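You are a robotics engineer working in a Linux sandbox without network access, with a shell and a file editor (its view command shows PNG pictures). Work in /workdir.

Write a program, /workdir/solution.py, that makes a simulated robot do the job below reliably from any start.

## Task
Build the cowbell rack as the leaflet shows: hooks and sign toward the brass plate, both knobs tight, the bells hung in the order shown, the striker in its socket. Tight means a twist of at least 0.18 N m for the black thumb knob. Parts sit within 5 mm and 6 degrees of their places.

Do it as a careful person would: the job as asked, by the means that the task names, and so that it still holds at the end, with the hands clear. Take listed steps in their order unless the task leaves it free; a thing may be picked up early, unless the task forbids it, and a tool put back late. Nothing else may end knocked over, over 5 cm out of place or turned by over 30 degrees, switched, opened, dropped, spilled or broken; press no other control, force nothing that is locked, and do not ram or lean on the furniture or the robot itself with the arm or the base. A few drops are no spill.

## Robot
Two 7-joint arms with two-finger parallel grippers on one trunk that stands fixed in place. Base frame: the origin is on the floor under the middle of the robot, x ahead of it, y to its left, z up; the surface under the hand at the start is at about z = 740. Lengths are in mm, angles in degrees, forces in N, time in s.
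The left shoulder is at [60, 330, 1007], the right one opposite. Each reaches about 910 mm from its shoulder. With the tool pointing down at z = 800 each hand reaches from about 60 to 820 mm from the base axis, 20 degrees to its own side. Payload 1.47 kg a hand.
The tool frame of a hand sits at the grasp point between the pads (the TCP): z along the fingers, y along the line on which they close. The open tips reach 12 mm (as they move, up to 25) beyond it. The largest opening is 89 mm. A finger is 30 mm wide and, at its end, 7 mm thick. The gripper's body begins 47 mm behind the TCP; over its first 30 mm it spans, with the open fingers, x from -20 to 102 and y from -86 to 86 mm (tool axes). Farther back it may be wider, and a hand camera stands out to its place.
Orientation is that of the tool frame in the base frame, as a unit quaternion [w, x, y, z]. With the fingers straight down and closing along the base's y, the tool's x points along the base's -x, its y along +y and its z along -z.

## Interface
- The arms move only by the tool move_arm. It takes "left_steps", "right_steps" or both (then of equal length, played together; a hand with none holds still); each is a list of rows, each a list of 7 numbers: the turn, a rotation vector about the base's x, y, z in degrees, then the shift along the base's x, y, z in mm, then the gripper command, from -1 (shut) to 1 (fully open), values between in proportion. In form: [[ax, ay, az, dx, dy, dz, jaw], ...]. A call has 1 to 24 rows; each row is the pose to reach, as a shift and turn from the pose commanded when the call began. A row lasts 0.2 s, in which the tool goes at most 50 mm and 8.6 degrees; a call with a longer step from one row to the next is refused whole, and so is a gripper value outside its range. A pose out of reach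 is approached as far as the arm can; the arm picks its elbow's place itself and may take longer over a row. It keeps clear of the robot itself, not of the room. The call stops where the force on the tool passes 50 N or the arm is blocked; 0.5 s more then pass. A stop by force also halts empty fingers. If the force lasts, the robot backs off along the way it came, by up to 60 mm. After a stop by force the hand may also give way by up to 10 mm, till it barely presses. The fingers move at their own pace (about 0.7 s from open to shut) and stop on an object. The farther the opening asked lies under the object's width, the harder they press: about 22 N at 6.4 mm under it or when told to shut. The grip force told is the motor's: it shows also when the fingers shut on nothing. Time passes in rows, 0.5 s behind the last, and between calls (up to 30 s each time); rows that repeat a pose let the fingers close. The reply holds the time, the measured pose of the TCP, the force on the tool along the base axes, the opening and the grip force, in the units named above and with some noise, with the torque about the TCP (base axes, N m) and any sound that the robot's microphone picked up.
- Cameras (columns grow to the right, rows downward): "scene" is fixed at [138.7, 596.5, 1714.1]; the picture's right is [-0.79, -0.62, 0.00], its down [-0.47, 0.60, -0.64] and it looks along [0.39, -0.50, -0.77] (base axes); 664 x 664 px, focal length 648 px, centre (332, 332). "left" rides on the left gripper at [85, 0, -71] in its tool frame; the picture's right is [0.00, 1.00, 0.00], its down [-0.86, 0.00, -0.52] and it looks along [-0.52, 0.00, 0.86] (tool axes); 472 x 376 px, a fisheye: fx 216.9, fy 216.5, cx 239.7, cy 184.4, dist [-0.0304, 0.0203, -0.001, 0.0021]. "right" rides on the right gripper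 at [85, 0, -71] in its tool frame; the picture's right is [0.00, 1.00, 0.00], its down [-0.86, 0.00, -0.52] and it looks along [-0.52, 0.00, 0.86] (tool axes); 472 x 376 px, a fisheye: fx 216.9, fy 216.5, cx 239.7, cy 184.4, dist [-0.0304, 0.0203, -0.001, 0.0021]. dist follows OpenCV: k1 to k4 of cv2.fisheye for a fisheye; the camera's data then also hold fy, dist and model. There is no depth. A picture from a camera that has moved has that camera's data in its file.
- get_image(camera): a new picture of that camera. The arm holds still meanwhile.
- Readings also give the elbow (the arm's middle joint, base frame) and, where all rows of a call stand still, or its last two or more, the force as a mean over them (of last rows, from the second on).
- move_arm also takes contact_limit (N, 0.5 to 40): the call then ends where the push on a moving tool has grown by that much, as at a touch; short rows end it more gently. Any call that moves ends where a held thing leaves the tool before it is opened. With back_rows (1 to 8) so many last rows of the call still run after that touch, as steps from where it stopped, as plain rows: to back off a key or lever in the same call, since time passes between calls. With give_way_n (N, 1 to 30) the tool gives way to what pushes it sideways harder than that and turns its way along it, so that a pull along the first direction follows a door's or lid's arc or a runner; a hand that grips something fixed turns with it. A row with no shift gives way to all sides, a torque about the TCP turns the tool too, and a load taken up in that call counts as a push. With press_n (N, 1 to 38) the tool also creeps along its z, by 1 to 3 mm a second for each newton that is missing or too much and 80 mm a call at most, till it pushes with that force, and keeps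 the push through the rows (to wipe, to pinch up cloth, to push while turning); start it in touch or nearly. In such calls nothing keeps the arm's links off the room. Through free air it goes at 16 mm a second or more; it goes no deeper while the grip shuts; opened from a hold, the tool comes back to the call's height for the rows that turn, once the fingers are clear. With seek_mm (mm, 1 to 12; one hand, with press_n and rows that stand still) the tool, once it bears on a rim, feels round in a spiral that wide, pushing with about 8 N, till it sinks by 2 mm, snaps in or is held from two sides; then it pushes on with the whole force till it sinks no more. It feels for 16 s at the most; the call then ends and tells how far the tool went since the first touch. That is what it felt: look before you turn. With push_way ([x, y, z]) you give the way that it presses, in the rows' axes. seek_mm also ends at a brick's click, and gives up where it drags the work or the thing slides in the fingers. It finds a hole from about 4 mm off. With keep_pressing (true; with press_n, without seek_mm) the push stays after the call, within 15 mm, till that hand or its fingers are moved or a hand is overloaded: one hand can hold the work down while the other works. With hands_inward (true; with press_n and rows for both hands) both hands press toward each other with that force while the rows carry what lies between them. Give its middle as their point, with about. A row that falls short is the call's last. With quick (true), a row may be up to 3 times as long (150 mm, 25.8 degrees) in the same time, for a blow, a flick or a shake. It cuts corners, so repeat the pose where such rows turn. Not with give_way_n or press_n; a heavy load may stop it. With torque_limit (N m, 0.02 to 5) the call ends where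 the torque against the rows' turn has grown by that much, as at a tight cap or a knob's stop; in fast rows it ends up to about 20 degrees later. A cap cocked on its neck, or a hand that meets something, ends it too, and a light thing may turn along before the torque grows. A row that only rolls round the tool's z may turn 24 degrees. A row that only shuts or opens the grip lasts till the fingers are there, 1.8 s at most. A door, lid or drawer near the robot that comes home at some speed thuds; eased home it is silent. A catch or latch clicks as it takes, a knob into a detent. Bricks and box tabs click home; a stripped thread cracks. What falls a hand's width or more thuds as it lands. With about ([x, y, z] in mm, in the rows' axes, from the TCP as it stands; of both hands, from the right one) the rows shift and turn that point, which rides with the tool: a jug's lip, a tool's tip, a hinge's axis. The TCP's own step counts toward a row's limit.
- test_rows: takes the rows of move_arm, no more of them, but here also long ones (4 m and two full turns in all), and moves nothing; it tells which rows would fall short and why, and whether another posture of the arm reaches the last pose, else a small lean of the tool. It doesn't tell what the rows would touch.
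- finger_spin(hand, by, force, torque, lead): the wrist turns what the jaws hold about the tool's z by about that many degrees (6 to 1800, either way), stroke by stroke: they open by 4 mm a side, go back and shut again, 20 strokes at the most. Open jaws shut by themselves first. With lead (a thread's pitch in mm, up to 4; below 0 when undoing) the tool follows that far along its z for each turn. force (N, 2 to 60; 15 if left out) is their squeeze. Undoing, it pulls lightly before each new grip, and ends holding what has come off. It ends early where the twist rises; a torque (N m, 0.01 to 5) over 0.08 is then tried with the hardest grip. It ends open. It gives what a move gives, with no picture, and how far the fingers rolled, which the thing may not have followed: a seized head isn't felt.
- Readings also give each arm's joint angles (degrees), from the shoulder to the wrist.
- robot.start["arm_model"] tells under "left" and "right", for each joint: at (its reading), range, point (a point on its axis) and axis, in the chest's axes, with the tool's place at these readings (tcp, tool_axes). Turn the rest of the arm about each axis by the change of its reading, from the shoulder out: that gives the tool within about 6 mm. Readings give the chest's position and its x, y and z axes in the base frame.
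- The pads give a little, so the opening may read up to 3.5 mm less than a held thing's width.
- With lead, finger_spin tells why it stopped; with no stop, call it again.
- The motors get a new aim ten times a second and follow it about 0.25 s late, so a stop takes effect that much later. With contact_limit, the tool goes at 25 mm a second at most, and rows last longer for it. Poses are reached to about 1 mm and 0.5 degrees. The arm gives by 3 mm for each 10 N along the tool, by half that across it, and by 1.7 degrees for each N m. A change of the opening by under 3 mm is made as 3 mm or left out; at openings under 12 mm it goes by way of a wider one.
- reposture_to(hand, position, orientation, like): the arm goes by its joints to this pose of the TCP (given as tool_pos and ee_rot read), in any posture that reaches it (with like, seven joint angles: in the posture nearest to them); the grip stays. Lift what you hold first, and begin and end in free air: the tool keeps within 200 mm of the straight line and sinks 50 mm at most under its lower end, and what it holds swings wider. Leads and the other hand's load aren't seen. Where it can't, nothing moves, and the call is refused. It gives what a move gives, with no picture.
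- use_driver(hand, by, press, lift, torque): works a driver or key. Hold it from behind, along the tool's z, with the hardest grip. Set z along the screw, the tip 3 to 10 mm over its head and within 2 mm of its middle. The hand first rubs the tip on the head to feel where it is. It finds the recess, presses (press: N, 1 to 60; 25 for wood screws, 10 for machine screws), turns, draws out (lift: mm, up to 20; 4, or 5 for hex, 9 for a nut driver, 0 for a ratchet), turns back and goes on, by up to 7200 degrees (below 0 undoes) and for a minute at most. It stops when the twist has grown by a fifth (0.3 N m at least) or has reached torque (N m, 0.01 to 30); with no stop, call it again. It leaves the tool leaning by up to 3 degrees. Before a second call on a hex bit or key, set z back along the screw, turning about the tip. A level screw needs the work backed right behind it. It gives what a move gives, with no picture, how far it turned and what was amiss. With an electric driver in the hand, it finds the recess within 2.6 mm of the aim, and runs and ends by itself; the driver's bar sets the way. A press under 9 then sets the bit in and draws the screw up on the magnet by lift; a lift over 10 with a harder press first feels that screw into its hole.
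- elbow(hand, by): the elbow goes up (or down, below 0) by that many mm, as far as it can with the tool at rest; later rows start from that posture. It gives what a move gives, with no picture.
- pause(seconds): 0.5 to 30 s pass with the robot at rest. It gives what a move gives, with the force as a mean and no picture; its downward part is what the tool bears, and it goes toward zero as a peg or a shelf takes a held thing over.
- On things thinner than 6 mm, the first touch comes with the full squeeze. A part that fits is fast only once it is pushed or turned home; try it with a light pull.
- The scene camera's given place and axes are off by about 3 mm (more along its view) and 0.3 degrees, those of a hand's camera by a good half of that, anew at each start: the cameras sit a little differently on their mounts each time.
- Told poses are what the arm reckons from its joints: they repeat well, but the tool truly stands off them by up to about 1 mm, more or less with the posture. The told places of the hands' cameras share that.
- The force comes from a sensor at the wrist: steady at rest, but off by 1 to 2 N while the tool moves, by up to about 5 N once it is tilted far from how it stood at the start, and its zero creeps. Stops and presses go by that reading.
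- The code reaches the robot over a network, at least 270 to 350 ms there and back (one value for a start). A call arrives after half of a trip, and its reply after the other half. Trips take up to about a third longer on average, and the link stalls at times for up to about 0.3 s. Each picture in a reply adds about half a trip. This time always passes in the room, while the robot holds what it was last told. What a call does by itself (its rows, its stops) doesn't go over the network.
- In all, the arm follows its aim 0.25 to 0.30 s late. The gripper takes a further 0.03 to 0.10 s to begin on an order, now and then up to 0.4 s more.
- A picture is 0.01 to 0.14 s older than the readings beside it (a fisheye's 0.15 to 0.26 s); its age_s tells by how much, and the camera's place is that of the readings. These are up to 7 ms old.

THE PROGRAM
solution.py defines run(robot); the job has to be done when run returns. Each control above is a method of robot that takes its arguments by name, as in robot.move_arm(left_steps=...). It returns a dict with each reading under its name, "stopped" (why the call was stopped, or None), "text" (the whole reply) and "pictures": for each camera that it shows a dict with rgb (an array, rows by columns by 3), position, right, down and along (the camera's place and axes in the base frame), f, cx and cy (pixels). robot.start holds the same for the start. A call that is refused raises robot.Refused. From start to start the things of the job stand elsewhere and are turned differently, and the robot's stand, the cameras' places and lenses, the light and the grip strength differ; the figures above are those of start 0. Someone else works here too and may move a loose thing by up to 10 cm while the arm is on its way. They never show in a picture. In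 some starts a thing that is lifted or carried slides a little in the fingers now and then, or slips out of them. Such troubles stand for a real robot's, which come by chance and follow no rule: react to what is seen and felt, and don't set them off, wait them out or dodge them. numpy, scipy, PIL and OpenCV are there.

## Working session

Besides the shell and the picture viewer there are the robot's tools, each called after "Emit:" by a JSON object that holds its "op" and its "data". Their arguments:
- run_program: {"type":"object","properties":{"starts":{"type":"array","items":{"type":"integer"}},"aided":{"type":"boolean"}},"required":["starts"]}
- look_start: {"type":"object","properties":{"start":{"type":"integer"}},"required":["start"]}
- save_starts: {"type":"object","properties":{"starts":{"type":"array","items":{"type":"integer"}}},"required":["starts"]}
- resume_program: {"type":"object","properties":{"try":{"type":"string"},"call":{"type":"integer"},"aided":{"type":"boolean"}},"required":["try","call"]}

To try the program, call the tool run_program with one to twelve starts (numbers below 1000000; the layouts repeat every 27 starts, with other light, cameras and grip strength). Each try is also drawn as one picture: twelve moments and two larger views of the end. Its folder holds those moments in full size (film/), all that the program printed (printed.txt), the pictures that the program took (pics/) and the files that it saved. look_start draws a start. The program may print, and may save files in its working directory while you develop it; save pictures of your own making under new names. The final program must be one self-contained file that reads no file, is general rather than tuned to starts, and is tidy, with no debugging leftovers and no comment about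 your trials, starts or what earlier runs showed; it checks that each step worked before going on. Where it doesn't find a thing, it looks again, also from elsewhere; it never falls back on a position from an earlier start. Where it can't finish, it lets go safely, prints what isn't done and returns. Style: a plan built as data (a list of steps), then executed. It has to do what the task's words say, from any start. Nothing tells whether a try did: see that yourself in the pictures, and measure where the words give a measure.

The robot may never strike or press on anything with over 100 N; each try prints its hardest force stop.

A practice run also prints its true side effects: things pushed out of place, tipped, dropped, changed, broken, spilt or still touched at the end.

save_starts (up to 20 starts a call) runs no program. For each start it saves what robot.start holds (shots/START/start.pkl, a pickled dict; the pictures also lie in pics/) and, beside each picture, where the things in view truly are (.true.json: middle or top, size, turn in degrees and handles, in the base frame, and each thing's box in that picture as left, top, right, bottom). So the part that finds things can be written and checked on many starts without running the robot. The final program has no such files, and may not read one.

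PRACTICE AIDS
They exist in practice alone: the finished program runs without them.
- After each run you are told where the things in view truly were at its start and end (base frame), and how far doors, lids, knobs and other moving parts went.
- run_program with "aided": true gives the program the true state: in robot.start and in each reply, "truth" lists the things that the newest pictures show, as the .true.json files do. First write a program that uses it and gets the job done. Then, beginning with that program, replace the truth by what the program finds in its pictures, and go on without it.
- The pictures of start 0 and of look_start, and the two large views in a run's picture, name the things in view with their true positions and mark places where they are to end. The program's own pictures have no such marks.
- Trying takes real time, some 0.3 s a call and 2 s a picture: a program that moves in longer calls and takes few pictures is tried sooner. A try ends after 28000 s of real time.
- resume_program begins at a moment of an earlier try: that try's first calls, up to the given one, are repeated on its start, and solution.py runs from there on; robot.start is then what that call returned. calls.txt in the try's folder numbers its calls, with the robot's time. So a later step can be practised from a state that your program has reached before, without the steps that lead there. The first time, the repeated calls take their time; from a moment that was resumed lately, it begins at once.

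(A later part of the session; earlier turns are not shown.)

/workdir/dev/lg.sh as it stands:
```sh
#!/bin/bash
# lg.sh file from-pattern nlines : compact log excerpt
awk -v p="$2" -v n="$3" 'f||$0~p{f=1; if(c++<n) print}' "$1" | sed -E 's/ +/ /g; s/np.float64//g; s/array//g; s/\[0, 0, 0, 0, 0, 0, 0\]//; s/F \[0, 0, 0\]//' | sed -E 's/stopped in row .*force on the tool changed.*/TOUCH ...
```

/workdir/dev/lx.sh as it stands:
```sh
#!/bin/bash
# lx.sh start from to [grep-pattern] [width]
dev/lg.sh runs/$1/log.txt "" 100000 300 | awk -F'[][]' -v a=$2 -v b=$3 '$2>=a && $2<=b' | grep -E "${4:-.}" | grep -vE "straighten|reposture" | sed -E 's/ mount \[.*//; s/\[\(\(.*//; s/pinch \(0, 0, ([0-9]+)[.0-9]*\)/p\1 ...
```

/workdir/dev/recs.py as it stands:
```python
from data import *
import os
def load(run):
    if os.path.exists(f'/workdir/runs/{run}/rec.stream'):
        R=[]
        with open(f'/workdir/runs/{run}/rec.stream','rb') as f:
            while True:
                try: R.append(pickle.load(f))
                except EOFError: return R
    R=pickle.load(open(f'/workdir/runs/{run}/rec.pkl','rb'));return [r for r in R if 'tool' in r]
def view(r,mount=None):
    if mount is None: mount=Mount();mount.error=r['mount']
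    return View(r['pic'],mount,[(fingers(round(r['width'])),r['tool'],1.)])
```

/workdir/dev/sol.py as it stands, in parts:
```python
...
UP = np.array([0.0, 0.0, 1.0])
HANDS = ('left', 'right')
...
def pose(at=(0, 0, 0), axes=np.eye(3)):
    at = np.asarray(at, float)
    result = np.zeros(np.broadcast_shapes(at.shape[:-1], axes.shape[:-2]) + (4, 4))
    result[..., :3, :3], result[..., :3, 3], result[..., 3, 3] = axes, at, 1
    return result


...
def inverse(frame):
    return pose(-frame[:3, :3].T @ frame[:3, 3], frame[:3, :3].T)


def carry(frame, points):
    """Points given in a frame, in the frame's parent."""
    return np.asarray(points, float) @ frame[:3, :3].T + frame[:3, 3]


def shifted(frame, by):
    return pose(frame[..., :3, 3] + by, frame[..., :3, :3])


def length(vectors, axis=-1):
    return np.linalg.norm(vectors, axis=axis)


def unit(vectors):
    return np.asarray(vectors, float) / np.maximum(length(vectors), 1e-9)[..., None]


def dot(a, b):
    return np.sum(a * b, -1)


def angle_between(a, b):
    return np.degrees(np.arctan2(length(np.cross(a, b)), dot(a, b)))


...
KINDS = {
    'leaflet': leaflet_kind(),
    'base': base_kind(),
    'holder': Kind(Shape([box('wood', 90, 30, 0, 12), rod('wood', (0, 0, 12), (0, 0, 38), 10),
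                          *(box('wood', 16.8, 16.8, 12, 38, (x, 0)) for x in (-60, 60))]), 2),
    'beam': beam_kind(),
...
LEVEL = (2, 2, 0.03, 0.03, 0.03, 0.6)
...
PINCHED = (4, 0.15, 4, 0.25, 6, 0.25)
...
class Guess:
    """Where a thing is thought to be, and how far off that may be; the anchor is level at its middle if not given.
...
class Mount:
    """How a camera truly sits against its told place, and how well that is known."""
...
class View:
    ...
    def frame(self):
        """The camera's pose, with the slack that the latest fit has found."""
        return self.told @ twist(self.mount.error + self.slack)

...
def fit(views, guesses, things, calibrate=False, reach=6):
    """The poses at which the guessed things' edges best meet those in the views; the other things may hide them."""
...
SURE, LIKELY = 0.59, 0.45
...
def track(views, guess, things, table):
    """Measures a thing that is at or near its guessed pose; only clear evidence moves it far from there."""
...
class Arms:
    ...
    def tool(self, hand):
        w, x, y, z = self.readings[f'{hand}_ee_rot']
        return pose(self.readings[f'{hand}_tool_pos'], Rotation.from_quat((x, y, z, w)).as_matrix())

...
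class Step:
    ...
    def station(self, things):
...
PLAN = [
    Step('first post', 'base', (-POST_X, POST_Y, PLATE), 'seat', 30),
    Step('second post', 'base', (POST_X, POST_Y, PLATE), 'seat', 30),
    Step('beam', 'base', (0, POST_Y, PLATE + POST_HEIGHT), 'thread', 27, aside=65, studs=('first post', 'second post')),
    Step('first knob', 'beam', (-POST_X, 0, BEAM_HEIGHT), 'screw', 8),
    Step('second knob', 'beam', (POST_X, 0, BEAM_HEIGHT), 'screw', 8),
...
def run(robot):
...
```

```bash
cd /workdir; dev/lx.sh 020_start75 144 342 "TROUBLE|hold|plan|FIND|mv|search|STEP|inspect" 160 | sed -E 's/ T \[[^]]*\]//' | head -75
```

```text
[144] search base 2 0.64 [618.1 -126.5 740 ] [0 0 80.6] | d[0.9 -0.5 0 ] yaw 81 tilt 0
[144] STEP first post
[144] plan first post left p128 from [732.1 183.2 887.7 -86.9 -39.9 -2.2] to [562.4 -287.6 895.7 -9.4 -6.5 -39.5] 
[152] mv left {'cl': 5} [731.4 183.4 887.9] F [0.3, -0.8, -0.3] w 40.4 {'stops so far': '1, the hardest at 50 N'}
[155] hold first post | d[0.6 -2.6 -1.3] yaw -86 tilt 0
[155] plan first post held left p128 from [731.1 183.4 932.4 -86.4 -39.9 -2.5] to [562.6 -287.5 894.4 -9.3 -6.9 -41.2] 
[158] mv left {} [564.6 -283 944.4] F [-0.8, -0.1, 0] w 0 stopped in row 10 (left hand): the held thing left the tool; the commanded pose 
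[158] TROUBLE a part slipped out of the left hand 
[158] FIND first post
[165] search first post 2 0.56 [678.2 -213 751 ] [62.9 73.1 -62.9] | d[-5.4 -2.5 10 ] yaw -9 tilt 96
[173] search first post 4 0.82 [670.7 -216.7 770.4] [55.2 90.9 -72.2] | d[1 0.4 0.4] yaw -9 tilt 96
[173] plan first post right p95 from [692.9 -308.4 781.6 105.2 -26.6 12 ] to [482 -110.3 773.7 90 -30 0 ] RELAY
[181] mv right {'cl': 5} [694 -306.9 781.2] F [0.6, 0.5, 1.5] w 39.6 {'stops so far': '1, the hardest at 50 N'}
[184] hold first post | d[0.6 -1 1.1] yaw -10 tilt 96
[184] plan first post held right p95 from [694.2 -307.5 811.1 105.2 -26.6 11.9] to [482.1 -76.1 773.8 -89.7 29.9 0.2] RELAY
[188] hold first post | d[0.6 -0.3 0.7] yaw -90 tilt 88
[190] hold first post | d[0.5 0.3 0.6] yaw 119 tilt 90
[192] mv right {'cl': 3} [482.6 -77.8 774.5] F [-0.1, -0.8, -1.4] w 22 TOUCH
[195] plan first post right p128 from [481.5 -33.6 772.9 90.2 -40 -0.1] to [565.1 -310.2 894.6 80.6 49.3 -8.1] 
[202] mv right {'cl': 5} [482.2 -33.5 772.5] F [1.3, 0.6, 1.3] w 40 {'stops so far': '1, the hardest at 50 N'}
[205] hold first post | d[0.2 0.8 8 ] yaw 160 tilt 90
[205] plan first post held right p128 from [482.7 -33.2 803.1 90.2 -40.2 -0.1] to [564.9 -311.9 899 80.7 42.8 -7.1] 
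[208] hold first post | d[-0.7 -8.6 1.5] yaw -100 tilt 7 base | d[0.9 -0.6 0 ] yaw 81 tilt 0
[210] hold first post | d[-0.5 -8.4 2 ] yaw -100 tilt 8 base | d[0.8 -1.4 0 ] yaw 81 tilt 0
[212] mv right {'cl': 6} [566.4 -311.3 927.4] F [-0.4, -1, -2.6] w 22 TOUCH
[213] mv right {'press_n': 10, 'seek_mm': 4, 'push_way': [0, 0, -1]} [566.1 -311.7 924.4] F [-2.1, 1.7, 3.5] w 22 {'the right tool went since 
[215] TROUBLE the first post does not go into its place 
[215] plan first post held right p128 from [565.7 -311.6 946.2 81.1 41.5 -6.3] to [565.5 -311.5 899 80.8 41.3 -6.6] 
[217] hold first post | d[-0.7 -5.4 1.2] yaw -98 tilt 7 base | d[1.4 -0.2 0 ] yaw 81 tilt 0
[219] hold first post | d[0.2 -4.6 1.2] yaw -99 tilt 6 base | d[1.1 -0.7 0 ] yaw 81 tilt 0
[221] mv right {'cl': 6} [565.6 -310.1 923.1] F [-0.5, -1.8, -2.8] w 22 TOUCH
[222] mv right {'press_n': 10, 'seek_mm': 4, 'push_way': [0, 0, -1]} [562 -307.4 921.2] F [0.5, -2.6, 4.7] w 22 {'the right tool went sin
[224] TROUBLE the first post does not go into its place 
[224] plan first post held right p128 from [565.4 -309.6 942.1 80.8 44.2 -7.2] to [565.5 -310.6 894.5 80.9 44.5 -7.2] 
[226] hold first post | d[0.1 -3.5 0.6] yaw -99 tilt 5 base | d[1.1 -0.7 0 ] yaw 81 tilt 0
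[228] hold first post | d[0.2 -1.2 0 ] yaw -99 tilt 4 base | d[1 -0.8 0 ] yaw 81 tilt 0
[230] hold first post | d[0.1 -1.6 -0.3] yaw -99 tilt 2 base | d[0.9 -0.3 0 ] yaw 81 tilt 0
[232] mv right {'cl': 6} [567.8 -310 920.3] F [-1.1, -1.2, -3.1] w 22 TOUCH
[233] mv right {'press_n': 10, 'seek_mm': 4, 'push_way': [0, 0, -1]} [567.7 -306.6 917.5] F [-4.9, -1.3, 6] w 22 {'the right tool went sinc
[235] TROUBLE the first post does not go into its place 
[235] plan first post held right p128 from [567.2 -309.3 937.7 80.8 47.3 -7.9] to [566.1 -309.2 890.5 80.9 47.2 -7.6] 
[237] hold first post | d[0.2 -3.1 -0.1] yaw -99 tilt 3 base | d[1 -0.9 0 ] yaw 81 tilt 0
[239] hold first post | d[0.1 -2.7 0.3] yaw -99 tilt 3 base | d[1.4 0.6 0 ] yaw 81 tilt 0
[241] mv right {'cl': 6} [564.5 -309.9 917.4] F [-1.1, -1.2, -3.3] w 22 TOUCH
[242] mv right {'press_n': 10, 'seek_mm': 4, 'push_way': [0, 0, -1]} [564.6 -308.9 915.1] F [-3.4, 0.8, 5] w 22 {'the right tool went sinc
[244] TROUBLE the first post does not go into its place 
[244] plan first post held right p128 from [564.7 -309.5 935.2 80.8 47.6 -8.2] to [565.7 -309.7 888 80.9 47.7 -7.9] 
[246] hold first post | d[0 -3 -0] yaw -99 tilt 4 base | d[0.9 -1.4 0 ] yaw 81 tilt 0
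[248] hold first post | d[0.3 -2.9 0.3] yaw -99 tilt 3 base | d[1.1 -0.3 0 ] yaw 81 tilt 0
[250] mv right {'cl': 6} [567.6 -306.9 914.5] F [-1.1, -1.5, -3.1] w 22 TOUCH
[251] mv right {'press_n': 10, 'seek_mm': 4, 'push_way': [0, 0, -1]} [568.6 -303.6 911.8] F [-4.6, -0.9, 5.6] w 22 {'the right tool went s
[253] TROUBLE the first post does not go into its place 
[253] plan first post held right p128 from [567.1 -306.9 931.3 80.7 48.5 -8.3] to [565.9 -308.1 885.1 80.8 48.7 -8.2] 
[255] hold first post | d[0.2 -3.3 0.5] yaw -99 tilt 4 base | d[0.9 -1.4 0 ] yaw 81 tilt 0
[257] hold first post | d[0.2 -3.4 -0.3] yaw -99 tilt 2 base | d[1.4 -0.4 0 ] yaw 81 tilt 0
[259] mv right {'cl': 6} [565.2 -309.3 911.9] F [-1.2, -1.4, -2.3] w 22 TOUCH
[260] mv right {'press_n': 10, 'seek_mm': 4, 'push_way': [0, 0, -1]} [564.6 -306.2 909.3] F [-1.9, -2.1, 4.8] w 22 {'the right tool went si
[262] TROUBLE the first post does not go into its place 
[262] plan first post held right p128 from [565.9 -309.5 929.1 81 50 -8.5] to [565.6 -307.9 882.2 80.9 49.8 -8.5] 
[264] hold first post | d[1 -2.6 0.3] yaw -99 tilt 4 base | d[1.3 -0.5 0 ] yaw 81 tilt 0
[266] hold first post | d[-0.2 -2.6 0 ] yaw -99 tilt 3 base | d[1.3 0.5 0 ] yaw 81 tilt 0
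[268] mv right {'cl': 6} [566.2 -306.2 908.6] F [-1.5, -1.3, -2.9] w 22 TOUCH
[269] mv right {'press_n': 10, 'seek_mm': 4, 'push_way': [0, 0, -1]} [564.2 -303.7 905.9] F [-1.6, -2.2, 4.5] w 22 {'the right tool went 
[271] TROUBLE the first post does not go into its place 
[271] plan first post held right p128 from [565.3 -306.6 926.8 80.7 50.8 -9 ] to [462.8 -82.6 859.7 -59.9 -44.7 -25.4] 
[275] hold first post | d[0.8 -0.9 0.7] yaw 120 tilt 4
[277] hold first post | d[0.9 -1.1 -0.3] yaw 120 tilt 0
[279] mv right {'cl': 3} [465.3 -86.1 855.9] F [1.2, 0, 0.3] w 22 TOUCH
[286] STEP review
[291] STEP first post
[291] plan first post right p128 from [471 -97.8 878 29.8 0 0 ] to [569 -288.7 897.9 -9.2 0 0 ] 
[297] mv right {'cl': 5} [472 -98.5 877.8] F [0.5, -0.3, -0.5] w 39.6 {'stops so far': '1, the hardest at 50 N'}
[300] hold first post | d[1.6 1.4 0.5] yaw 120 tilt 1
[300] plan first post held right p128 from [471.8 -98.7 907.9 30.2 -0.2 0.4] to [570.2 -288.9 898.8 -9.2 0 0.1] 
[303] hold first post | d[1 -0.5 -0.2] yaw 81 tilt 0 base | d[0.5 -0.3 0 ] yaw 81 tilt 0
```

```bash
cd /workdir; dev/lx.sh 020_start66 127 228 "TROUBLE|hold|plan beam r|FIND|mv|search|STEP|inspect|misfit" 160 | head -50; dev/lx.sh 020_start66 81 127 "misfit|inspect"
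```

```text
[127] misfit second post 0.56 [166.8 23.1 19.9] [0.6 0.2 92.8]
[127] inspect second post True 0.72 | d[0.5 -0.7 -0.4] yaw -11 tilt 0
[127] STEP beam
[127] plan beam right p10 from [634.6 -468.6 768.2 -14.9 -2.6 -9.7] to [666.6 6.3 938.2 78.8 9.8 -1.9] 
[136] mv right {'cl': 5} [634.5 -467.7 768.3] F [0.1, 0.1, 0] T [-0.02, 0.02, 0.02] w 46 
[139] hold beam | d[1.1 0.2 0.4] yaw 165 tilt 0
[140] mv right {} [636.1 -426.6 844.4] F [0.1, 0.1, 0] T [-0.01, 0, 0.02] w 0 stopped in row 5 (right hand): the held thing left the tool; the commanded pose is
[140] TROUBLE a part slipped out of the right hand 
[140] FIND beam
[146] search beam 2 0.78 [638.3 -471 740 ] [0 0 166.6] | d[0.7 0.1 -0.5] yaw 167 tilt 0
[146] misfit beam 127.61 [476.8 87.4 0.2] [0 0 -92.3]
[146] plan beam right p10 from [635.2 -470.2 768.2 -13.4 -2.3 -9.7] to [666.6 6.3 938.2 78.8 9.8 -1.9] 
[152] mv right {'cl': 5} [634.4 -470.4 768.1] F [-0.1, -0.2, 0] T [0.02, -0.01, 0.03] w 46.4 
[155] hold beam | d[1.2 -0.6 0.2] yaw 167 tilt 0
[158] hold beam | d[0 0.8 -0.7] yaw -101 tilt 0 base | d[0.2 0 0 ] yaw -101 tilt 0
[160] mv right {'cl': 3} [667 6.4 982 ] F [-0.1, -0.1, -1.9] T [0, -0.02, 0.01] w 28 
[161] mv right {'cl': 3} [667.3 6.5 957.5] F [-0.1, 0, 0.1] T [0.28, -0.04, 0.03] w 28 
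[163] TROUBLE the beam does not go into its place 
[165] hold beam | d[0.2 0.7 -0.2] yaw -101 tilt 2 base | d[0.6 -0.7 0 ] yaw -101 tilt 0
[167] hold beam | d[0.1 1.2 -0.6] yaw -102 tilt 1 base | d[0.6 -0.5 0 ] yaw -101 tilt 0
[169] mv right {'cl': 3} [666.2 8.6 981.7] F [0, 0.2, -1.8] T [-0.04, 0.01, 0.01] w 28 
[170] mv right {'cl': 3} [666.1 8.1 965.4] F [0, 0.3, -0.2] T [-0.17, 0.02, -0.01] w 28 TOUCH
[172] TROUBLE the beam does not go into its place 
[174] hold beam | d[0.7 1 -0.2] yaw -101 tilt 1 base | d[0.5 -0.9 0 ] yaw -101 tilt 0
[176] mv right {'cl': 3} [667.4 6.9 981.4] F [-0.1, 0.2, -1.9] T [-0.05, -0.02, 0.01] w 28 
[177] mv right {'cl': 3} [668.2 7.3 957.5] F [-0.1, 0.2, -0.2] T [0.24, -0.04, 0.03] w 28 
[179] TROUBLE the beam does not go into its place 
[181] hold beam | d[0.1 1.4 -0.7] yaw -101 tilt 2 base | d[0.3 -1.1 0 ] yaw -101 tilt 0
[183] hold beam | d[0.2 1.1 -0.5] yaw -101 tilt 1 base | d[0.2 -0.7 0 ] yaw -101 tilt 0
[185] mv right {'cl': 3} [665.7 8.2 981.2] F [0.2, 0.2, -1.9] T [-0.05, 0.03, 0.01] w 28 
[186] mv right {'cl': 3} [665.3 8.3 955.8] F [0.2, 0.4, -0.4] T [-0.27, 0.05, 0.02] w 28 
[188] TROUBLE the beam does not go into its place 
[191] hold beam | d[1.3 -0.2 0.3] yaw 180 tilt 3
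[193] hold beam | d[1.6 0.1 0.3] yaw 180 tilt 0
[195] mv right {'cl': 3} [649.8 -448 775.3] F [-0.3, 0.3, -0.3] T [-0.04, -0.02, -0.01] w 28 TOUCH
[198] misfit beam 122.42 [452.8 98.3 0.3] [0 0 -78.9]
[198] plan beam right p10 from [649.9 -448.6 768.2 -0.2 0 -10 ] to [667 7.2 938.2 78.7 9.8 -2 ] 
[202] mv right {'cl': 5} [650.6 -448 768.2] F [0, 0, -0.3] T [-0.01, -0.02, 0.02] w 45.6 
[205] hold beam | d[1.4 0 0.9] yaw 180 tilt 0
[208] hold beam | d[0.8 1.1 -1 ] yaw -102 tilt 1 base | d[0.2 -0.5 0 ] yaw -101 tilt 0
[210] mv right {'cl': 3} [668.6 9 981 ] F [-0.1, -0.1, -2.1] T [0.01, -0.02, 0] w 28 
[211] mv right {'cl': 3} [668.9 8.3 965.1] F [0.1, -0.1, -0.1] T [0.01, 0.02, 0.02] w 28 TOUCH
[213] TROUBLE the beam does not go into its place 
[215] hold beam | d[0.6 1.2 -1.5] yaw -101 tilt 0 base | d[0.6 0.2 0 ] yaw -101 tilt 0
[217] hold beam | d[0.4 1.3 -1 ] yaw -101 tilt 1 base | d[0.9 -0.1 0 ] yaw -101 tilt 0
[219] mv right {'cl': 3} [666.1 5.5 981.1] F [0, 0, -2.1] T [-0.01, -0.01, 0] w 28 
[220] mv right {'cl': 3} [665.8 5.8 956.4] F [-0.1, 0.2, -1.9] T [-0.04, 0, 0.01] w 28 
[221] mv right {'cl': 6} [666.1 5.9 938.1] F [-0.7, -0.1, 3.9] T [-0.25, 0.08, 0.02] w 28 
[224] misfit beam 0.37 [1.2 23.1 170 ] [0 0 -0.1]
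[228] misfit beam 0.17 [0.2 23 170.4] [0.2 0.1 0 ]
[99] misfit first post 0.00 [-168 22.3 20 ] [0 0 90]
[104] misfit first post 0.31 [-168.5 24.2 20.2] [0.6 -0.2 89.5]
[104] inspect first post True 0.79 | d[-0.6 0.1 -0.7] yaw -101 tilt 0
[122] misfit second post 0.00 [168 22.3 20 ] [0 0 90]
[127] misfit second post 0.56 [166.8 23.1 19.9] [0.6 0.2 92.8]
[127] inspect second post True 0.72 | d[0.5 -0.7 -0.4] yaw -11 tilt 0
```

```bash
cd /workdir; echo 75; dev/lx.sh 020_start75 28 144 "stroke|slide|cl': 25|hardest|ASIDE|TROUBLE" 170 | sed -E 's/ T \[[^]]*\]//' | head -24; echo 64; dev/lx.sh 020_start64 327 421 "TROUBLE|plan|FIND|mv|search|STEP" 200 | sed -E 's/ T \[[^]]*\]//' | head -40; grep TROUBLE runs/020_start64/log.txt | cut -c1-220
```

```text
75
[28] slide [697.8 -149.3 739.9] [0 0 68.8] -> [609.7 -115.2 739.9] [0 0 81.4]
[28] ASIDE beam
[49] stroke right [766 0.6 794.7 68.8 8.8 -18 ] [-89.5 31.7]
[59] mv right {'cl': 25} [730.6 7.7 807.2] F [0.5, -0.6, -1.1] w 0 TOUCH
[68] stroke left [739.3 17.3 792.7 -106.3 -6.3 -13.6] [-90.1 29.8]
[76] mv left {'cl': 25} [702.1 32.1 808.2] F [0.1, -0.1, 0] w 0 TOUCH
[84] stroke left [768.1 25.7 801.4 -10.1 -8 -18.3] [-56.4 17 ]
[89] mv left {'cl': 25} [722.6 40.2 816.9] F [-1.7, 0.6, 2.7] w 0 stopped in row 16 (left hand): the force on the tool passed its limit at 50 N (the rea
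[98] stroke right [650.6 -298.4 790 -5.1 0 0 ] [-57.5 16.3]
[104] mv right {'cl': 5} [650.6 -298.5 790.3] F [1.1, 0.1, 0.3] w 0 {'stops so far': '1, the hardest at 50 N'}
[105] mv right {'cl': 25} [628 -292.1 796.8] F [1.3, 0.4, 0.1] w 0 TOUCH
[113] stroke left [678.5 32.9 790 -8.8 0 0 ] [-35.3 16.7]
[119] mv left {'cl': 5} [678.2 33.5 789.6] F [0.2, 0, 0.1] w 0 {'stops so far': '1, the hardest at 50 N'}
[120] mv left {'cl': 25} [658.7 46.2 795.8] F [0.1, 0, 0] w 0 TOUCH
[128] stroke right [628.7 -294.6 790 -5.4 0 0 ] [-35.7 12.5]
[135] mv right {'cl': 5} [629 -294.4 790.2] F [0.9, 0, -0.1] w 0 {'stops so far': '1, the hardest at 50 N'}
[136] mv right {'cl': 25} [604.5 -286 795.6] F [0.9, 0.2, -0.3] w 0 TOUCH
64
[327] STEP sign
[327] plan sign left pinch (30, 0, 34) from [748.5 289.6 788.2 175.8 -3 -39.9] to [697.7 -99.1 976.2 97 -39.7 -4.9] 
[330] TROUBLE the left hand finds no clear way [] 
[330] plan sign left p34 from [730.4 291 784 -4.2 0 0 ] to [527 27 784 -90 0 -0] RELAY
[335] mv left {'cl': 5} [730.7 291.5 784.2] F [0.2, 0.3, 0] w 30 
[338] plan sign held left p34 from [730.5 290.6 814.1 -4.5 -0.1 0.2] to [497 72.1 784.3 -60 0.1 0.1] RELAY
[340] mv left {} [552.7 179.9 921.9] F [0.1, 0.5, 0.1] w 0 stopped in row 8 (left hand): the held thing left the tool; the commanded pose is now the measured one thud {'stopped in r
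[340] TROUBLE a part slipped out of the left hand 
[340] FIND sign
[346] search sign 2 0.86 [567.8 249.6 746 ] [-88.5 19.4 -19.4] | d[1.8 -0.3 0 ] yaw -25 tilt 90
[346] plan sign left pinch (-30, 0, 25) from [553.4 283.8 768.7 -24.7 12.6 27.2] to [475.7 72.4 782.7 60 52 -30 ] RELAY
[353] mv left {'cl': 5} [554.5 283.3 768.6] F [0.5, 0.7, 0.2] w 68 
[356] plan sign held left pinch (-30, 0, 25) from [554.5 283.3 798.4 -24.7 12.8 27 ] to [475.6 72.3 782.5 59.9 52.3 -30 ] RELAY
[361] mv left {'cl': 3} [476.1 73.1 783.2] F [0.2, -1.2, 0.8] w 50 TOUCH
[364] plan sign right p34 from [472.7 100.6 816.4 149.9 -25.1 -43.3] to [696.3 -87.5 969.7 97.1 39.7 4.9] 
[373] TROUBLE the right arm fell short 
[373] plan sign right p34 from [467 103.8 821.9 -30.1 -25.1 -43.3] to [697 -92.9 976.2 -82.9 39.7 4.9] 
[374] mv right {} [360.3 -227.5 1000.9] F [0.6, -0.3, 0.6] w 30 stopped in row 2 (right hand): the arm was blocked (arm near the robot's body); the commanded pose is now the meas
[374] TROUBLE the right arm was stopped on its way 
[374] plan sign right pinch (30, 0, 34) from [473.7 100 847.7 149.9 -20.1 -34.6] to [700.1 -118.5 968.5 97.1 49.6 6.1] 
[375] mv right {} [360.4 -227.4 1000.9] F [0.6, -0.4, 0.8] w 30 stopped in row 2 (right hand): the arm was blocked (arm near the robot's body); the commanded pose is now the meas
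[375] TROUBLE the right arm was stopped on its way 
[375] plan sign right pinch (-30, 0, 34) from [465.4 104.8 789.2 -30.1 -30.1 -51.9] to [693 -60.5 978 -82.9 29.7 3.7] 
[376] mv right {} [360.4 -227.5 1000.9] F [0.6, -0.4, 0.7] w 30 stopped in row 2 (right hand): the arm was blocked (arm near the robot's body); the commanded pose is now the meas
[376] TROUBLE the right arm was stopped on its way 
[376] plan sign right p34 from [472.7 100.6 816.4 149.9 -25.1 -43.3] to [696.3 -87.5 969.7 97.1 39.7 4.9] 
[377] mv right {} [360.4 -227.5 1000.9] F [0.6, -0.3, 0.7] w 30 stopped in row 2 (right hand): the arm was blocked (arm near the robot's body); the commanded pose is now the meas
[377] TROUBLE the right arm was stopped on its way 
[377] plan sign right pinch (-30, 0, 34) from [460.4 107.7 786.6 149.9 -25.1 -43.3] to [692.6 -57.9 983.9 97.1 39.7 4.9] 
[380] TROUBLE the right arm fell short 
[383] STEP review
[391] STEP sign
[391] plan sign right p34 from [467 103.8 821.9 -30.1 -25.1 -43.3] to [698.3 -92.1 976.2 -82.8 39.6 5 ] 
[400] mv right {'cl': 5} [468 102.6 821.4] F [1.2, -0.3, 1] w 29.6 {'stops so far': 4}
[403] plan sign held right p34 from [468.6 102.5 852 -30.3 -25.2 -43.3] to [698.3 -90.5 975.9 -82.6 39.4 5.3] 
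[410] mv right {'cl': 3} [697.9 -91 1000.8] F [-0.4, -0.1, 0.1] w 12 {'stops so far': 4}
[411] mv right {'cl': 6} [698.2 -91.7 975.7] F [-0.8, 0.3, 1.3] w 12 TOUCH
[421] STEP red bell
[421] plan red bell right p68 from [424.7 -507 826.5 -5.3 0 0 ] to [639 22 928.9 7 -0.1 0 ] 
[330 4542s] TROUBLE the left hand finds no clear way [] 
[340 4636s] TROUBLE a part slipped out of the left hand [(array([552.7, 179.9, 921.9]), [10.2, 10.9, 4.4, 111.4, 7.0, 57.7, 4.3], 0.0)] 
[373 4879s] TROUBLE the right arm fell short [(array([ 360.4, -227.7, 1001.1]), [-58.5, -94.1, 49.1, 145.6, 56.7, 94.9, -89.8], 30.0)] t: 1212.6 left_tool_pos: [330.2, 449.9, 1069.5] left_ee_rot: [0.001, 1.0, 0.002, 0.0]
[374 4890s] TROUBLE the right arm was stopped on its way [(array([ 360.3, -227.5, 1000.9]), [-58.4, -94.1, 49.2, 145.6, 56.7, 94.8, -89.5], 30.0)] 
[375 4900s] TROUBLE the right arm was stopped on its way [(array([ 360.4, -227.4, 1000.9]), [-58.3, -94.0, 49.2, 145.6, 56.6, 94.7, -89.4], 30.0)] 
[376 4912s] TROUBLE the right arm was stopped on its way [(array([ 360.4, -227.5, 1000.9]), [-58.3, -93.9, 49.2, 145.6, 56.6, 94.6, -89.4], 30.0)] 
[377 4923s] TROUBLE the right arm was stopped on its way [(array([ 360.4, -227.5, 1000.9]), [-58.3, -93.9, 49.2, 145.6, 56.6, 94.6, -89.4], 30.0)] 
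[380 4943s] TROUBLE the right arm fell short [(array([ 360.4, -227.5, 1000.9]), [-58.3, -93.9, 49.2, 145.6, 56.6, 94.6, -89.4], 30.0)] t: 1231.7 left_tool_pos: [330.1, 449.9, 1069.6] left_ee_rot: [0.001, 1.0, 0.002, 0.0]
[560 6344s] TROUBLE the green bell is not where it was [(array([ 676.5, -142.3, 1014.6]), [-23.0, 42.0, 54.8, 69.2, -15.0, 75.6, -36.1], 88.8)] 
[615 6908s] TROUBLE the green bell is not to be found [(array([ 672.6, -164.7, 1028.7]), [-0.5, 18.4, 14.7, 89.8, 6.9, 55.5, 10.0], 88.8)] 
```

```bash
cd /workdir; echo 78; dev/lx.sh 020_start78 210 232 ; dev/lx.sh 020_start78 371 380 "sign"; echo 66;  dev/lx.sh 020_start66 457 513 "TROUBLE|plan striker r|plan striker l|hold|mv" | sed -E 's/ T \[[^]]*\]//'| head -24; echo 74; dev/lx.sh 020_start74 420 440 "striker|END|knob"
```

```text
78
[210] misfit second knob 0.38 [168.5 -1.2 17.2] [-0.1 0.1 120.1]
[210] inspect second knob True 0.71 | d[-0.5 -0.2 0.8] yaw -85 tilt 0
[210] STEP sign
[210] plan sign left pinch (-30, 0, 34) from [722.6 429.4 791.4 -3.1 -1.1 -20 ] to [698.7 79.4 979.4 -94.2 -19.9 1.5] 
[215] track sign 1 0.89 [758.3 426 740 ] [0 0 -2.9] moved [-0.6 -1.3 0 ] [0 0 0.2] | d[0.7 0 0 ] yaw -3 tilt 0
[217] mv left {'cl': 5} [721.9 426.9 791.4] F [-0.5, 0.6, -0.5] T [-0.1, -0.08, -0.05] w 29.7 
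[220] track sign 1 0.89 [758.4 425.4 769.5] [0.1 0.6 -2.9] moved [0.1 0 -0.2] [0 0.4 0 ] | d[1.3 -0.4 0.5] yaw -3 tilt 0
[220] hold sign | d[1.3 -0.4 0.5] yaw -3 tilt 0
[220] plan sign held left pinch (-30, 0, 34) from [722.4 427.2 821.2 -2.9 -1 -19.8] to [698.8 79.7 979.3 -94.3 -20.4 1.5] 
[223] track sign 1 0.89 [658.9 46 956.4] [-0.8 -0.8 -94 ] moved [0.1 1.4 1.7] [-0.9 0 0 ] | d[0.1 -1.5 -1.4] yaw -94 tilt 1
[223] track beam 1 0.75 [695.9 43.2 910 ] [0 0 -94.3] moved [-0.1 0.1 0 ] [0 0 -0.1] | d[-0.5 -0.8 -0.5] yaw -94 tilt 0
[223] hold sign | d[0.1 -1.6 -1.4] yaw -94 tilt 1 beam | d[-1 -0.8 -0.5] yaw -94 tilt 0
[225] mv left {'cl': 3} [698.9 78.2 1003.8] F [-0.6, 0.6, -1.3] T [-0.13, -0.09, 0.01] w 12.1 
[226] mv left {'cl': 6} [699.1 79.6 981.8] F [-1, 0.4, -0.6] T [-0.09, -0.09, 0.03] w 12.1 TOUCH
[229] misfit sign 0.00 [0 0 18] [0 0 0]
[232] misfit sign 0.24 [0.4 0 18.6] [0.3 -0.2 -0.5]
[232] inspect sign True 0.61 | d[0 -1 3.4] yaw -95 tilt 4
[232] STEP red bell
[232] plan red bell right p68 from [662.9 -272 826.5 59.5 0 0 ] to [532 32 826.5 -30 0 0 ] RELAY
[375] misfit sign 0.36 [0.8 -0.1 18.9] [-0.1 -1.2 -0.9]
[375] inspect sign True 0.70 | d[-0.2 -0.8 3.1] yaw -95 tilt 4
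[377] END {'red bell', 'first knob', 'striker', 'second post', 'sign', 'beam', 'first post', 'yellow bell', 'white bell', 'green bell', 'second knob'} t 1191
66
[457] plan striker left p96 from [647.5 361 857.8 4 -0.7 10 ] to [565.5 -146 865.7 -191.2 -1.9 -9.8] 
[464] mv left {'cl': 5} [646.1 360.8 856.9] F [-0.4, 0.5, -0.8] w 42.4 
[467] hold striker | d[1.2 0 -0.2] yaw -86 tilt 0
[472] hold striker | d[-2.4 -0.9 1.2] yaw 88 tilt 4 base | d[0.6 -0.2 0 ] yaw -101 tilt 0
[474] hold striker | d[-2.5 -0.2 1.3] yaw 88 tilt 2 base | d[0.5 0.1 0 ] yaw -101 tilt 0
[476] mv left {'cl': 6} [567.8 -147.2 896.7] F [-0.1, 0.2, -0.5] w 23.6 TOUCH
[477] mv left {'press_n': 10, 'seek_mm': 4, 'push_way': [0, 0, -1]} [566.9 -153.6 892.6] F [0.2, 1.4, 7.2] w 23.6 {'the left tool went since the fi
[479] TROUBLE the striker does not go into its place 
[481] hold striker | d[-3 1.9 2 ] yaw 88 tilt 4 base | d[0.9 1.2 0 ] yaw -101 tilt 0
[483] hold striker | d[-3.1 1.5 2.1] yaw 88 tilt 3 base | d[0.6 1 0 ] yaw -101 tilt 0
[485] mv left {'cl': 6} [566 -148.3 892.3] F [-0.1, 0.3, -0.2] w 23.2 TOUCH
[486] mv left {'press_n': 10, 'seek_mm': 4, 'push_way': [0, 0, -1]} [561.9 -150.8 888.4] F [0.5, 0.6, 6.5] w 23.2 {'the left tool went since the f
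[488] TROUBLE the striker does not go into its place 
[491] hold striker | d[-2.7 0.4 2.1] yaw 134 tilt 4 base | d[0.2 1.1 0 ] yaw -101 tilt 0
[493] hold striker | d[-2.9 1.2 1.7] yaw 134 tilt 4 base | d[0.4 0.5 0 ] yaw -101 tilt 0
[495] mv left {'cl': 6} [567.3 -148.7 888.1] F [-0.4, 0.2, -0.6] w 23.2 TOUCH
[496] mv left {'press_n': 10, 'seek_mm': 4, 'push_way': [0, 0, -1]} [565.1 -145.4 883.3] F [0.3, -0.7, 6.4] w 23.2 {'the left tool went since the 
[498] TROUBLE the striker does not go into its place 
[500] hold striker | d[-1 -0.2 1.5] yaw 136 tilt 2 base | d[0.8 0.9 0 ] yaw -101 tilt 0
[502] hold striker | d[-0.9 -0.7 0.6] yaw 136 tilt 1 base | d[0.7 0.4 0 ] yaw -101 tilt 0
[504] mv left {'cl': 6} [568.6 -150 856 ] F [0.4, 0.3, -3.1] w 23.2 TOUCH
74
[421] misfit striker 0.00 [173.1 -43.8 20 ] [0 0 -44.7]
[425] misfit striker 0.24 [172.7 -43.6 19.4] [0.2 0 -45.2]
[425] inspect striker True 0.82 | d[-0.1 -0.2 0.6] yaw -88 tilt 0
[432] inspect first knob False 0.38 | d[-0.2 2.4 0 ] yaw 49 tilt 0
[432] STEP first knob
[432] misfit first knob 0.34 [-169 0.9 18 ] [0 0 105]
[437] misfit first knob 0.24 [-168.4 0.7 17.6] [0 0.3 105.1]
[437] inspect first knob True 0.71 | d[-0.2 0.2 0.5] yaw 49 tilt 0
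[437] misfit second knob 0.35 [167.3 -0.9 17.2] [0 0.1 -105.6]
[437] inspect second knob True 0.80 | d[0.9 -0.5 0.8] yaw 21 tilt 0
[437] misfit striker 0.20 [173.4 -43.3 19.5] [0.3 -0.2 -44.9]
[437] inspect striker True 0.82 | d[0.7 -0.8 0.7] yaw -88 tilt 0
[440] END {'white bell', 'first knob', 'first post', 'sign', 'red bell', 'striker', 'green bell', 'second knob', 'second post', 'yellow bell', 'beam'} t 1323.4
```

```bash
cd /workdir; cat > dev/t_bias.py <<'E'
from recs import *
def true_of(r,n,F):
    key=n.split()[0] if 'bell' in n else n.split()[-1];m=carry(F,KINDS[n].shape.middle)
    c=[x for x in r['truth'] or [] if key in x['name'].split()]
    return min(c,key=lambda x:length(m-x['centre'])) if c else None
if __name__=='__main__':
  for s in sys.argv[1:]:
    R=load(s);E={h:[] for h in HANDS};D={h:[] for h in HANDS};M={h:[] for h in HANDS}
    for p,r,q in zip(R,R[1:],R[2:]):
        M[r['hand']].append(r['mount'])
        if r['hold'] and not p['hold'] and q['hold']:
            n=r['hold'][0];F0=r['tool']@inverse(r['hold'][1]);F1=r['tool']@inverse(q['hold'][1]);x=true_of(r,n,F0)
            if x and r['call']<500:
                for L,F in((D,F0),(E,F1)): L[r['hand']].append((x['centre']-carry(F,KINDS[n].shape.middle))@r['tool'][:3,:3])
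    for h in HANDS:
        if E[h]: print(s[-2:],h[0],len(E[h]),'dead',np.median(D[h],0).round(1),np.std(D[h],0).round(1),'fit',np.median(E[h],0).round(1),np.std(E[h],0).round(1),'mount',M[h][6][:3].round(1),M[h][-1][:3].round(1))
E
python dev/t_bias.py 020_start{54,55,56,58,61,64,66,69,73,74,75,78} | sed -E 's/ +/ /g; s/\[ /[/g'
```

```text
54 l 6 dead [0.1 -0.2 -0.3] [0.9 0.4 0.6] fit [-0.4 -0.2 0.4] [0.8 0.4 1. ] mount [-2. -2.4 1.1] [-2.3 -2.6 1.2]
54 r 5 dead [-0.1 -0.4 0.1] [1.1 0.4 0.3] fit [0.5 -0.3 -0.7] [1.6 0.4 1.3] mount [1.6 2.6 -4.2] [1.7 2.1 -4.4]
55 l 5 dead [1.5 0.1 -0.2] [0.9 0.2 0.5] fit [1.3 0.1 0.1] [0.7 0.2 0.6] mount [0.2 0.1 -4.3] [0. 0.1 -4.3]
55 r 5 dead [0.6 0.4 0.2] [0.9 0.2 0.2] fit [0.5 0.4 0.2] [0.8 0.1 0.4] mount [-0.8 1.9 0.8] [-1.4 1.7 0.9]
56 l 4 dead [-1. -0.5 -0.1] [0.6 0.3 0.4] fit [-0.7 -0.4 0.2] [0.7 0.3 0.3] mount [1. 0.6 -1.4] [1. 0.5 -1.2]
56 r 10 dead [-0.2 -0.2 0.1] [0.9 0.4 0.6] fit [0.2 -0.2 -0.1] [0.6 0.4 0.8] mount [0.6 0. 0. ] [-0.8 -0.3 0.4]
58 l 5 dead [0.8 0.2 -0.1] [0.5 0.3 0.3] fit [1.3 0.2 -0.6] [0.4 0.2 0.5] mount [0.2 2.9 -3.4] [-0.1 2.9 -3.6]
58 r 10 dead [0.6 -0.2 0.1] [0.8 0.3 0.6] fit [1.9 -0.2 -1.4] [1.1 0.3 1.1] mount [2.6 -0.3 -3.4] [2.1 -0.3 -3.1]
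61 l 4 dead [2. -0.4 0.2] [0.6 0.4 0.3] fit [2.6 -0.4 -0.4] [0.4 0.4 0.4] mount [2.7 1.6 0.1] [2.8 1.7 0. ]
61 r 12 dead [0.9 0.3 0.2] [0.7 0.3 0.5] fit [1.7 0.3 -0.9] [0.9 0.3 0.8] mount [0.8 1. 1.3] [1.1 1.1 1.3]
64 l 6 dead [-0.4 0.2 0.1] [0.5 0.3 0.3] fit [-0.4 0.2 -0.2] [0.3 0.2 0.5] mount [-0.2 0.6 -2. ] [-0.6 0.5 -2.1]
64 r 7 dead [0.1 -0.8 -0.5] [1.4 0.8 1.2] fit [0.3 -0.9 0.1] [1.5 0.7 0.6] mount [0.8 1.1 -4.1] [0.1 0.9 -3.7]
66 l 8 dead [-0.3 0.1 -0. ] [2. 0.3 9.1] fit [1.2 0.1 -0.3] [0.5 0.3 3.6] mount [2.2 2.2 -1.1] [1.8 2. -0.8]
66 r 7 dead [0.7 0.3 0.3] [0.4 0.2 0.4] fit [0.6 0.3 0.1] [0.6 0.2 0.6] mount [0.6 1.7 0.9] [-0. 1.3 0.9]
69 l 8 dead [1. 0.1 0.2] [0.6 0.3 0.4] fit [1.2 0.1 0.1] [0.5 0.4 1.4] mount [1.9 3.1 -4.9] [1.7 2.8 -4.8]
69 r 6 dead [-0.5 0.5 -0.3] [0.7 0.3 0.4] fit [0. 0.5 0.1] [0.9 0.3 0.6] mount [-1.5 1.5 0.1] [-1.6 1.6 0.1]
73 l 4 dead [-0.1 0.2 0.5] [0.5 0.1 0.3] fit [0.3 0.2 -0.1] [0.8 0.1 0.8] mount [1.8 0.3 0.1] [1.6 0.1 0.1]
73 r 12 dead [0.1 -0.8 0.4] [1.2 0.6 0.7] fit [0.5 -0.7 0.2] [0.9 0.6 0.7] mount [0.5 0.1 0.7] [0.1 0.3 0.8]
74 l 11 dead [-0. -0.5 0.2] [0.6 0.6 0.6] fit [1. -0.5 -1.6] [0.9 0.6 0.6] mount [0. 2.2 3.2] [0.5 2.3 2.7]
74 r 4 dead [0.2 -0.1 -0.1] [0.8 0.4 0.4] fit [0.8 -0.1 0.1] [0.8 0.4 0.4] mount [1.1 -0.6 -1.8] [1.2 -0.6 -1.6]
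75 l 7 dead [-0.3 0.8 -0.1] [0.8 0.5 0.7] fit [0.4 0.7 -0.3] [0.7 0.5 0.8] mount [0.9 1.5 -4.2] [1. 1.2 -4. ]
75 r 5 dead [-0.5 0.1 -0.1] [0.9 0.4 0.4] fit [-0.4 0.1 -0.7] [2.3 0.4 2.4] mount [0.5 0.9 -5. ] [0.1 0.6 -5. ]
78 l 7 dead [1.2 -0. 0.2] [0.4 0.4 0.5] fit [1.4 0.1 -0. ] [0.4 0.4 1.1] mount [1.9 -0.7 0.8] [1.5 -0.9 0.9]
78 r 5 dead [0.1 0.2 -0.2] [0.3 0.4 0.3] fit [0.4 0.2 0.3] [1.1 0.3 1.1] mount [2.9 0.8 0.8] [3. 0.4 1. ]
```

```bash
cd /workdir; cp -r src /tmp/src_ctx7a; cat > dev/t_grip.py <<'E'
"""Replays the holds of real runs with variants of the estimator; caches nothing but the views."""
from recs import *
from t_bias import true_of
import sol
STEP={s.part:s for s in PLAN}
def ortho(F):
    u,_,v=np.linalg.svd(F[:3,:3]);return pose(F[:3,3],u@v)
def anchor_of(F,pinch,tool):
    y=tool[:3,1];z=unit(-UP+y*y[2]);return pose(carry(F,pinch),np.c_[np.cross(y,z),y,z])
def replay(run,variants):
    R=[r for r in load(run) if r['call']<520];out={v:[] for v in variants}
    S={v:dict(m={h:None for h in HANDS}) for v in variants}
    for i,r in enumerate(R[:-1]):
        pre=not r['hold'] and R[i+1]['hold']
        if not(pre or r['hold']): continue
        V=view(r);old=V.mount;T={k:ortho(f) for k,f in r['things'].items()};h=r['hand'];tool=r['tool']
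        if pre:
            n,G=R[i+1]['hold'];F_old=track([V],Guess(n,T[n]),T,r['table'])[0];grab=F_old@G
        for v,o in variants.items():
            s=S[v]
            if s['m'][h] is None or o.get('old'):
                s['m'][h]=Mount();s['m'][h].error=r['mount'].copy();s['m'][h].information=np.diag(1/np.array(o.get('minfo',[.3,.3,.3,.05,.05,.05]))**2)
            V.mount=s['m'][h];V.slack=np.zeros(6);sol.VIEW_SLACK=o.get('slack',(.6,.6,.6,.1,.1,.1))
            if pre:
                F=fit([V],[Guess(n,F_old)],T,o.get('precal',False),3)[0]
                F=shifted(F,grab[:3,1]*dot(grab[:3,1],carry(F_old,KINDS[n].shape.core)-carry(F,KINDS[n].shape.core)));F=pose(F[:3,3],F_old[:3,:3])
                s['G']=inverse(F)@grab;s['k']=0;s['pc']=min((p.centre for p in KINDS[n].pinches),key=lambda c:length(carry(inverse(G),c)-(0,0,14)));continue
            n=r['hold'][0]
            if 'G' not in s: continue
            F=tool@inverse(s['G']);T[n]=F;st=STEP[n];hover=length(r['things'][n][:3,3]-st.station(T).frame[:3,3])<95 and s['k']>0;s['k']+=1
            F,B=o['fn'](V,n,F,s['pc'],tool,T,r['table'],st if hover else None,o)
            s['G']=inverse(F)@tool;x=true_of(r,n,F)
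            if x:
                e=x['centre']-carry(F,KINDS[n].shape.middle);xb=hover and true_of(r,st.bearer,B)
                if xb: e[:2]-=(xb['centre']-carry(B,KINDS[st.bearer].shape.middle))[:2]
                ax=unit(tool[:3,0]*(1,1,0))
                out[v].append((run[-2:],r['call'],n,bool(xb),s['k'],e@ax,e@np.cross(ax,UP),e[2],angle_between(F[:3,2],UP)-x['tilt']))
        V.mount=old
    return out
def bearer_guess(st,T):
    return Guess(st.bearer,T[st.bearer],LEVEL,riders=tuple((p,inverse(T[st.bearer])@T[p]) for p in st.studs))
def finish(V,guesses,found,T,F,st,cal=True):
    gs=[replace(g,frame=f) for g,(f,sc) in zip(guesses,found) if sc>LIKELY-.1]
    res=dict(zip((g.name for g in gs),fit([V],gs,T,cal,3))) if gs else {}
    return res.get(guesses[0].name,F),(res.get(st.bearer,T[st.bearer]) if st else None)
def old(V,n,F,pc,tool,T,table,st,o):
    gs=[Guess(n,F,o.get('free',PINCHED),anchor_of(F,pc,tool))]+([bearer_guess(st,T)] if st else [])
    return finish(V,gs,[track([V],g,T,table) for g in gs],T,F,st)
def report(res,show=None):
    for v in res[0]:
        L=sum((r[v] for r in res),[]);A=np.array([l[5:] for l in L]);H=np.array([l[3] for l in L]);first=np.array([l[4]<=2 for l in L])
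        q=lambda a:np.percentile(abs(a),(50,90,98),axis=0).T.round(1).tolist()
        print(v,len(L),'hover1',q(A[H&first]),'\n      later',q(A[H&~first]),'gross',int(np.sum(length(A[:,:3])>4)))
        if show==v:
            for l in L:
                if length(np.array(l[5:8]))>3.2 or abs(l[8])>3.5: print('   ',*l[:5],np.round(l[5:],1))
def main(variants,show=None):
    from multiprocessing import Pool
    global job
    def job(r): return replay(r,variants)
    job.__qualname__='job'
    with Pool(2) as p: report(p.map(job,[f'020_start{s}' for s in (54,55,56,58,61,64,66,69,73,74,75,78)],1),show)
if __name__=='__main__':
    W=(.6,.6,2,.1,.1,.1);LO=[1,1,2,.1,.1,.1]
    main({'old':dict(fn=old,old=1),'cal':dict(fn=old,precal=True,minfo=LO,slack=(.6,.6,1,.1,.1,.1)),
      'vert':dict(fn=old,old=1,free=(.2,.15,4,.25,.5,.25)),'calvert':dict(fn=old,precal=True,minfo=LO,slack=W,free=(.5,.15,4,.25,.5,.25))})
E
OMP_NUM_THREADS=1 OPENBLAS_NUM_THREADS=1 timeout 570 python dev/t_grip.py
```

```text
old 453 hover1 [[0.7, 1.9, 3.1], [0.4, 1.0, 1.3], [0.7, 1.8, 2.4], [0.5, 1.0, 1.7]] 
      later [[1.7, 8.7, 13.1], [0.4, 1.0, 1.3], [0.8, 2.8, 5.4], [0.7, 9.4, 17.8]] gross 33
cal 453 hover1 [[0.7, 1.9, 3.0], [0.4, 1.0, 1.3], [0.7, 1.9, 2.5], [0.5, 1.0, 1.7]] 
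      later [[1.4, 8.7, 13.2], [0.4, 1.1, 1.4], [0.7, 3.0, 5.5], [0.7, 9.3, 17.8]] gross 33
vert 453 hover1 [[0.5, 1.7, 2.5], [0.4, 1.0, 1.3], [0.6, 1.3, 2.0], [0.3, 0.7, 0.9]] 
      later [[0.9, 2.5, 5.0], [0.4, 0.9, 1.1], [0.5, 1.2, 2.7], [0.4, 2.0, 3.0]] gross 14
calvert 453 hover1 [[0.6, 1.7, 2.4], [0.4, 1.0, 1.3], [0.6, 1.6, 2.4], [0.4, 0.7, 0.9]] 
      later [[0.9, 2.2, 3.4], [0.4, 0.9, 1.1], [0.5, 1.2, 3.4], [0.4, 2.4, 3.0]] gross 8
```

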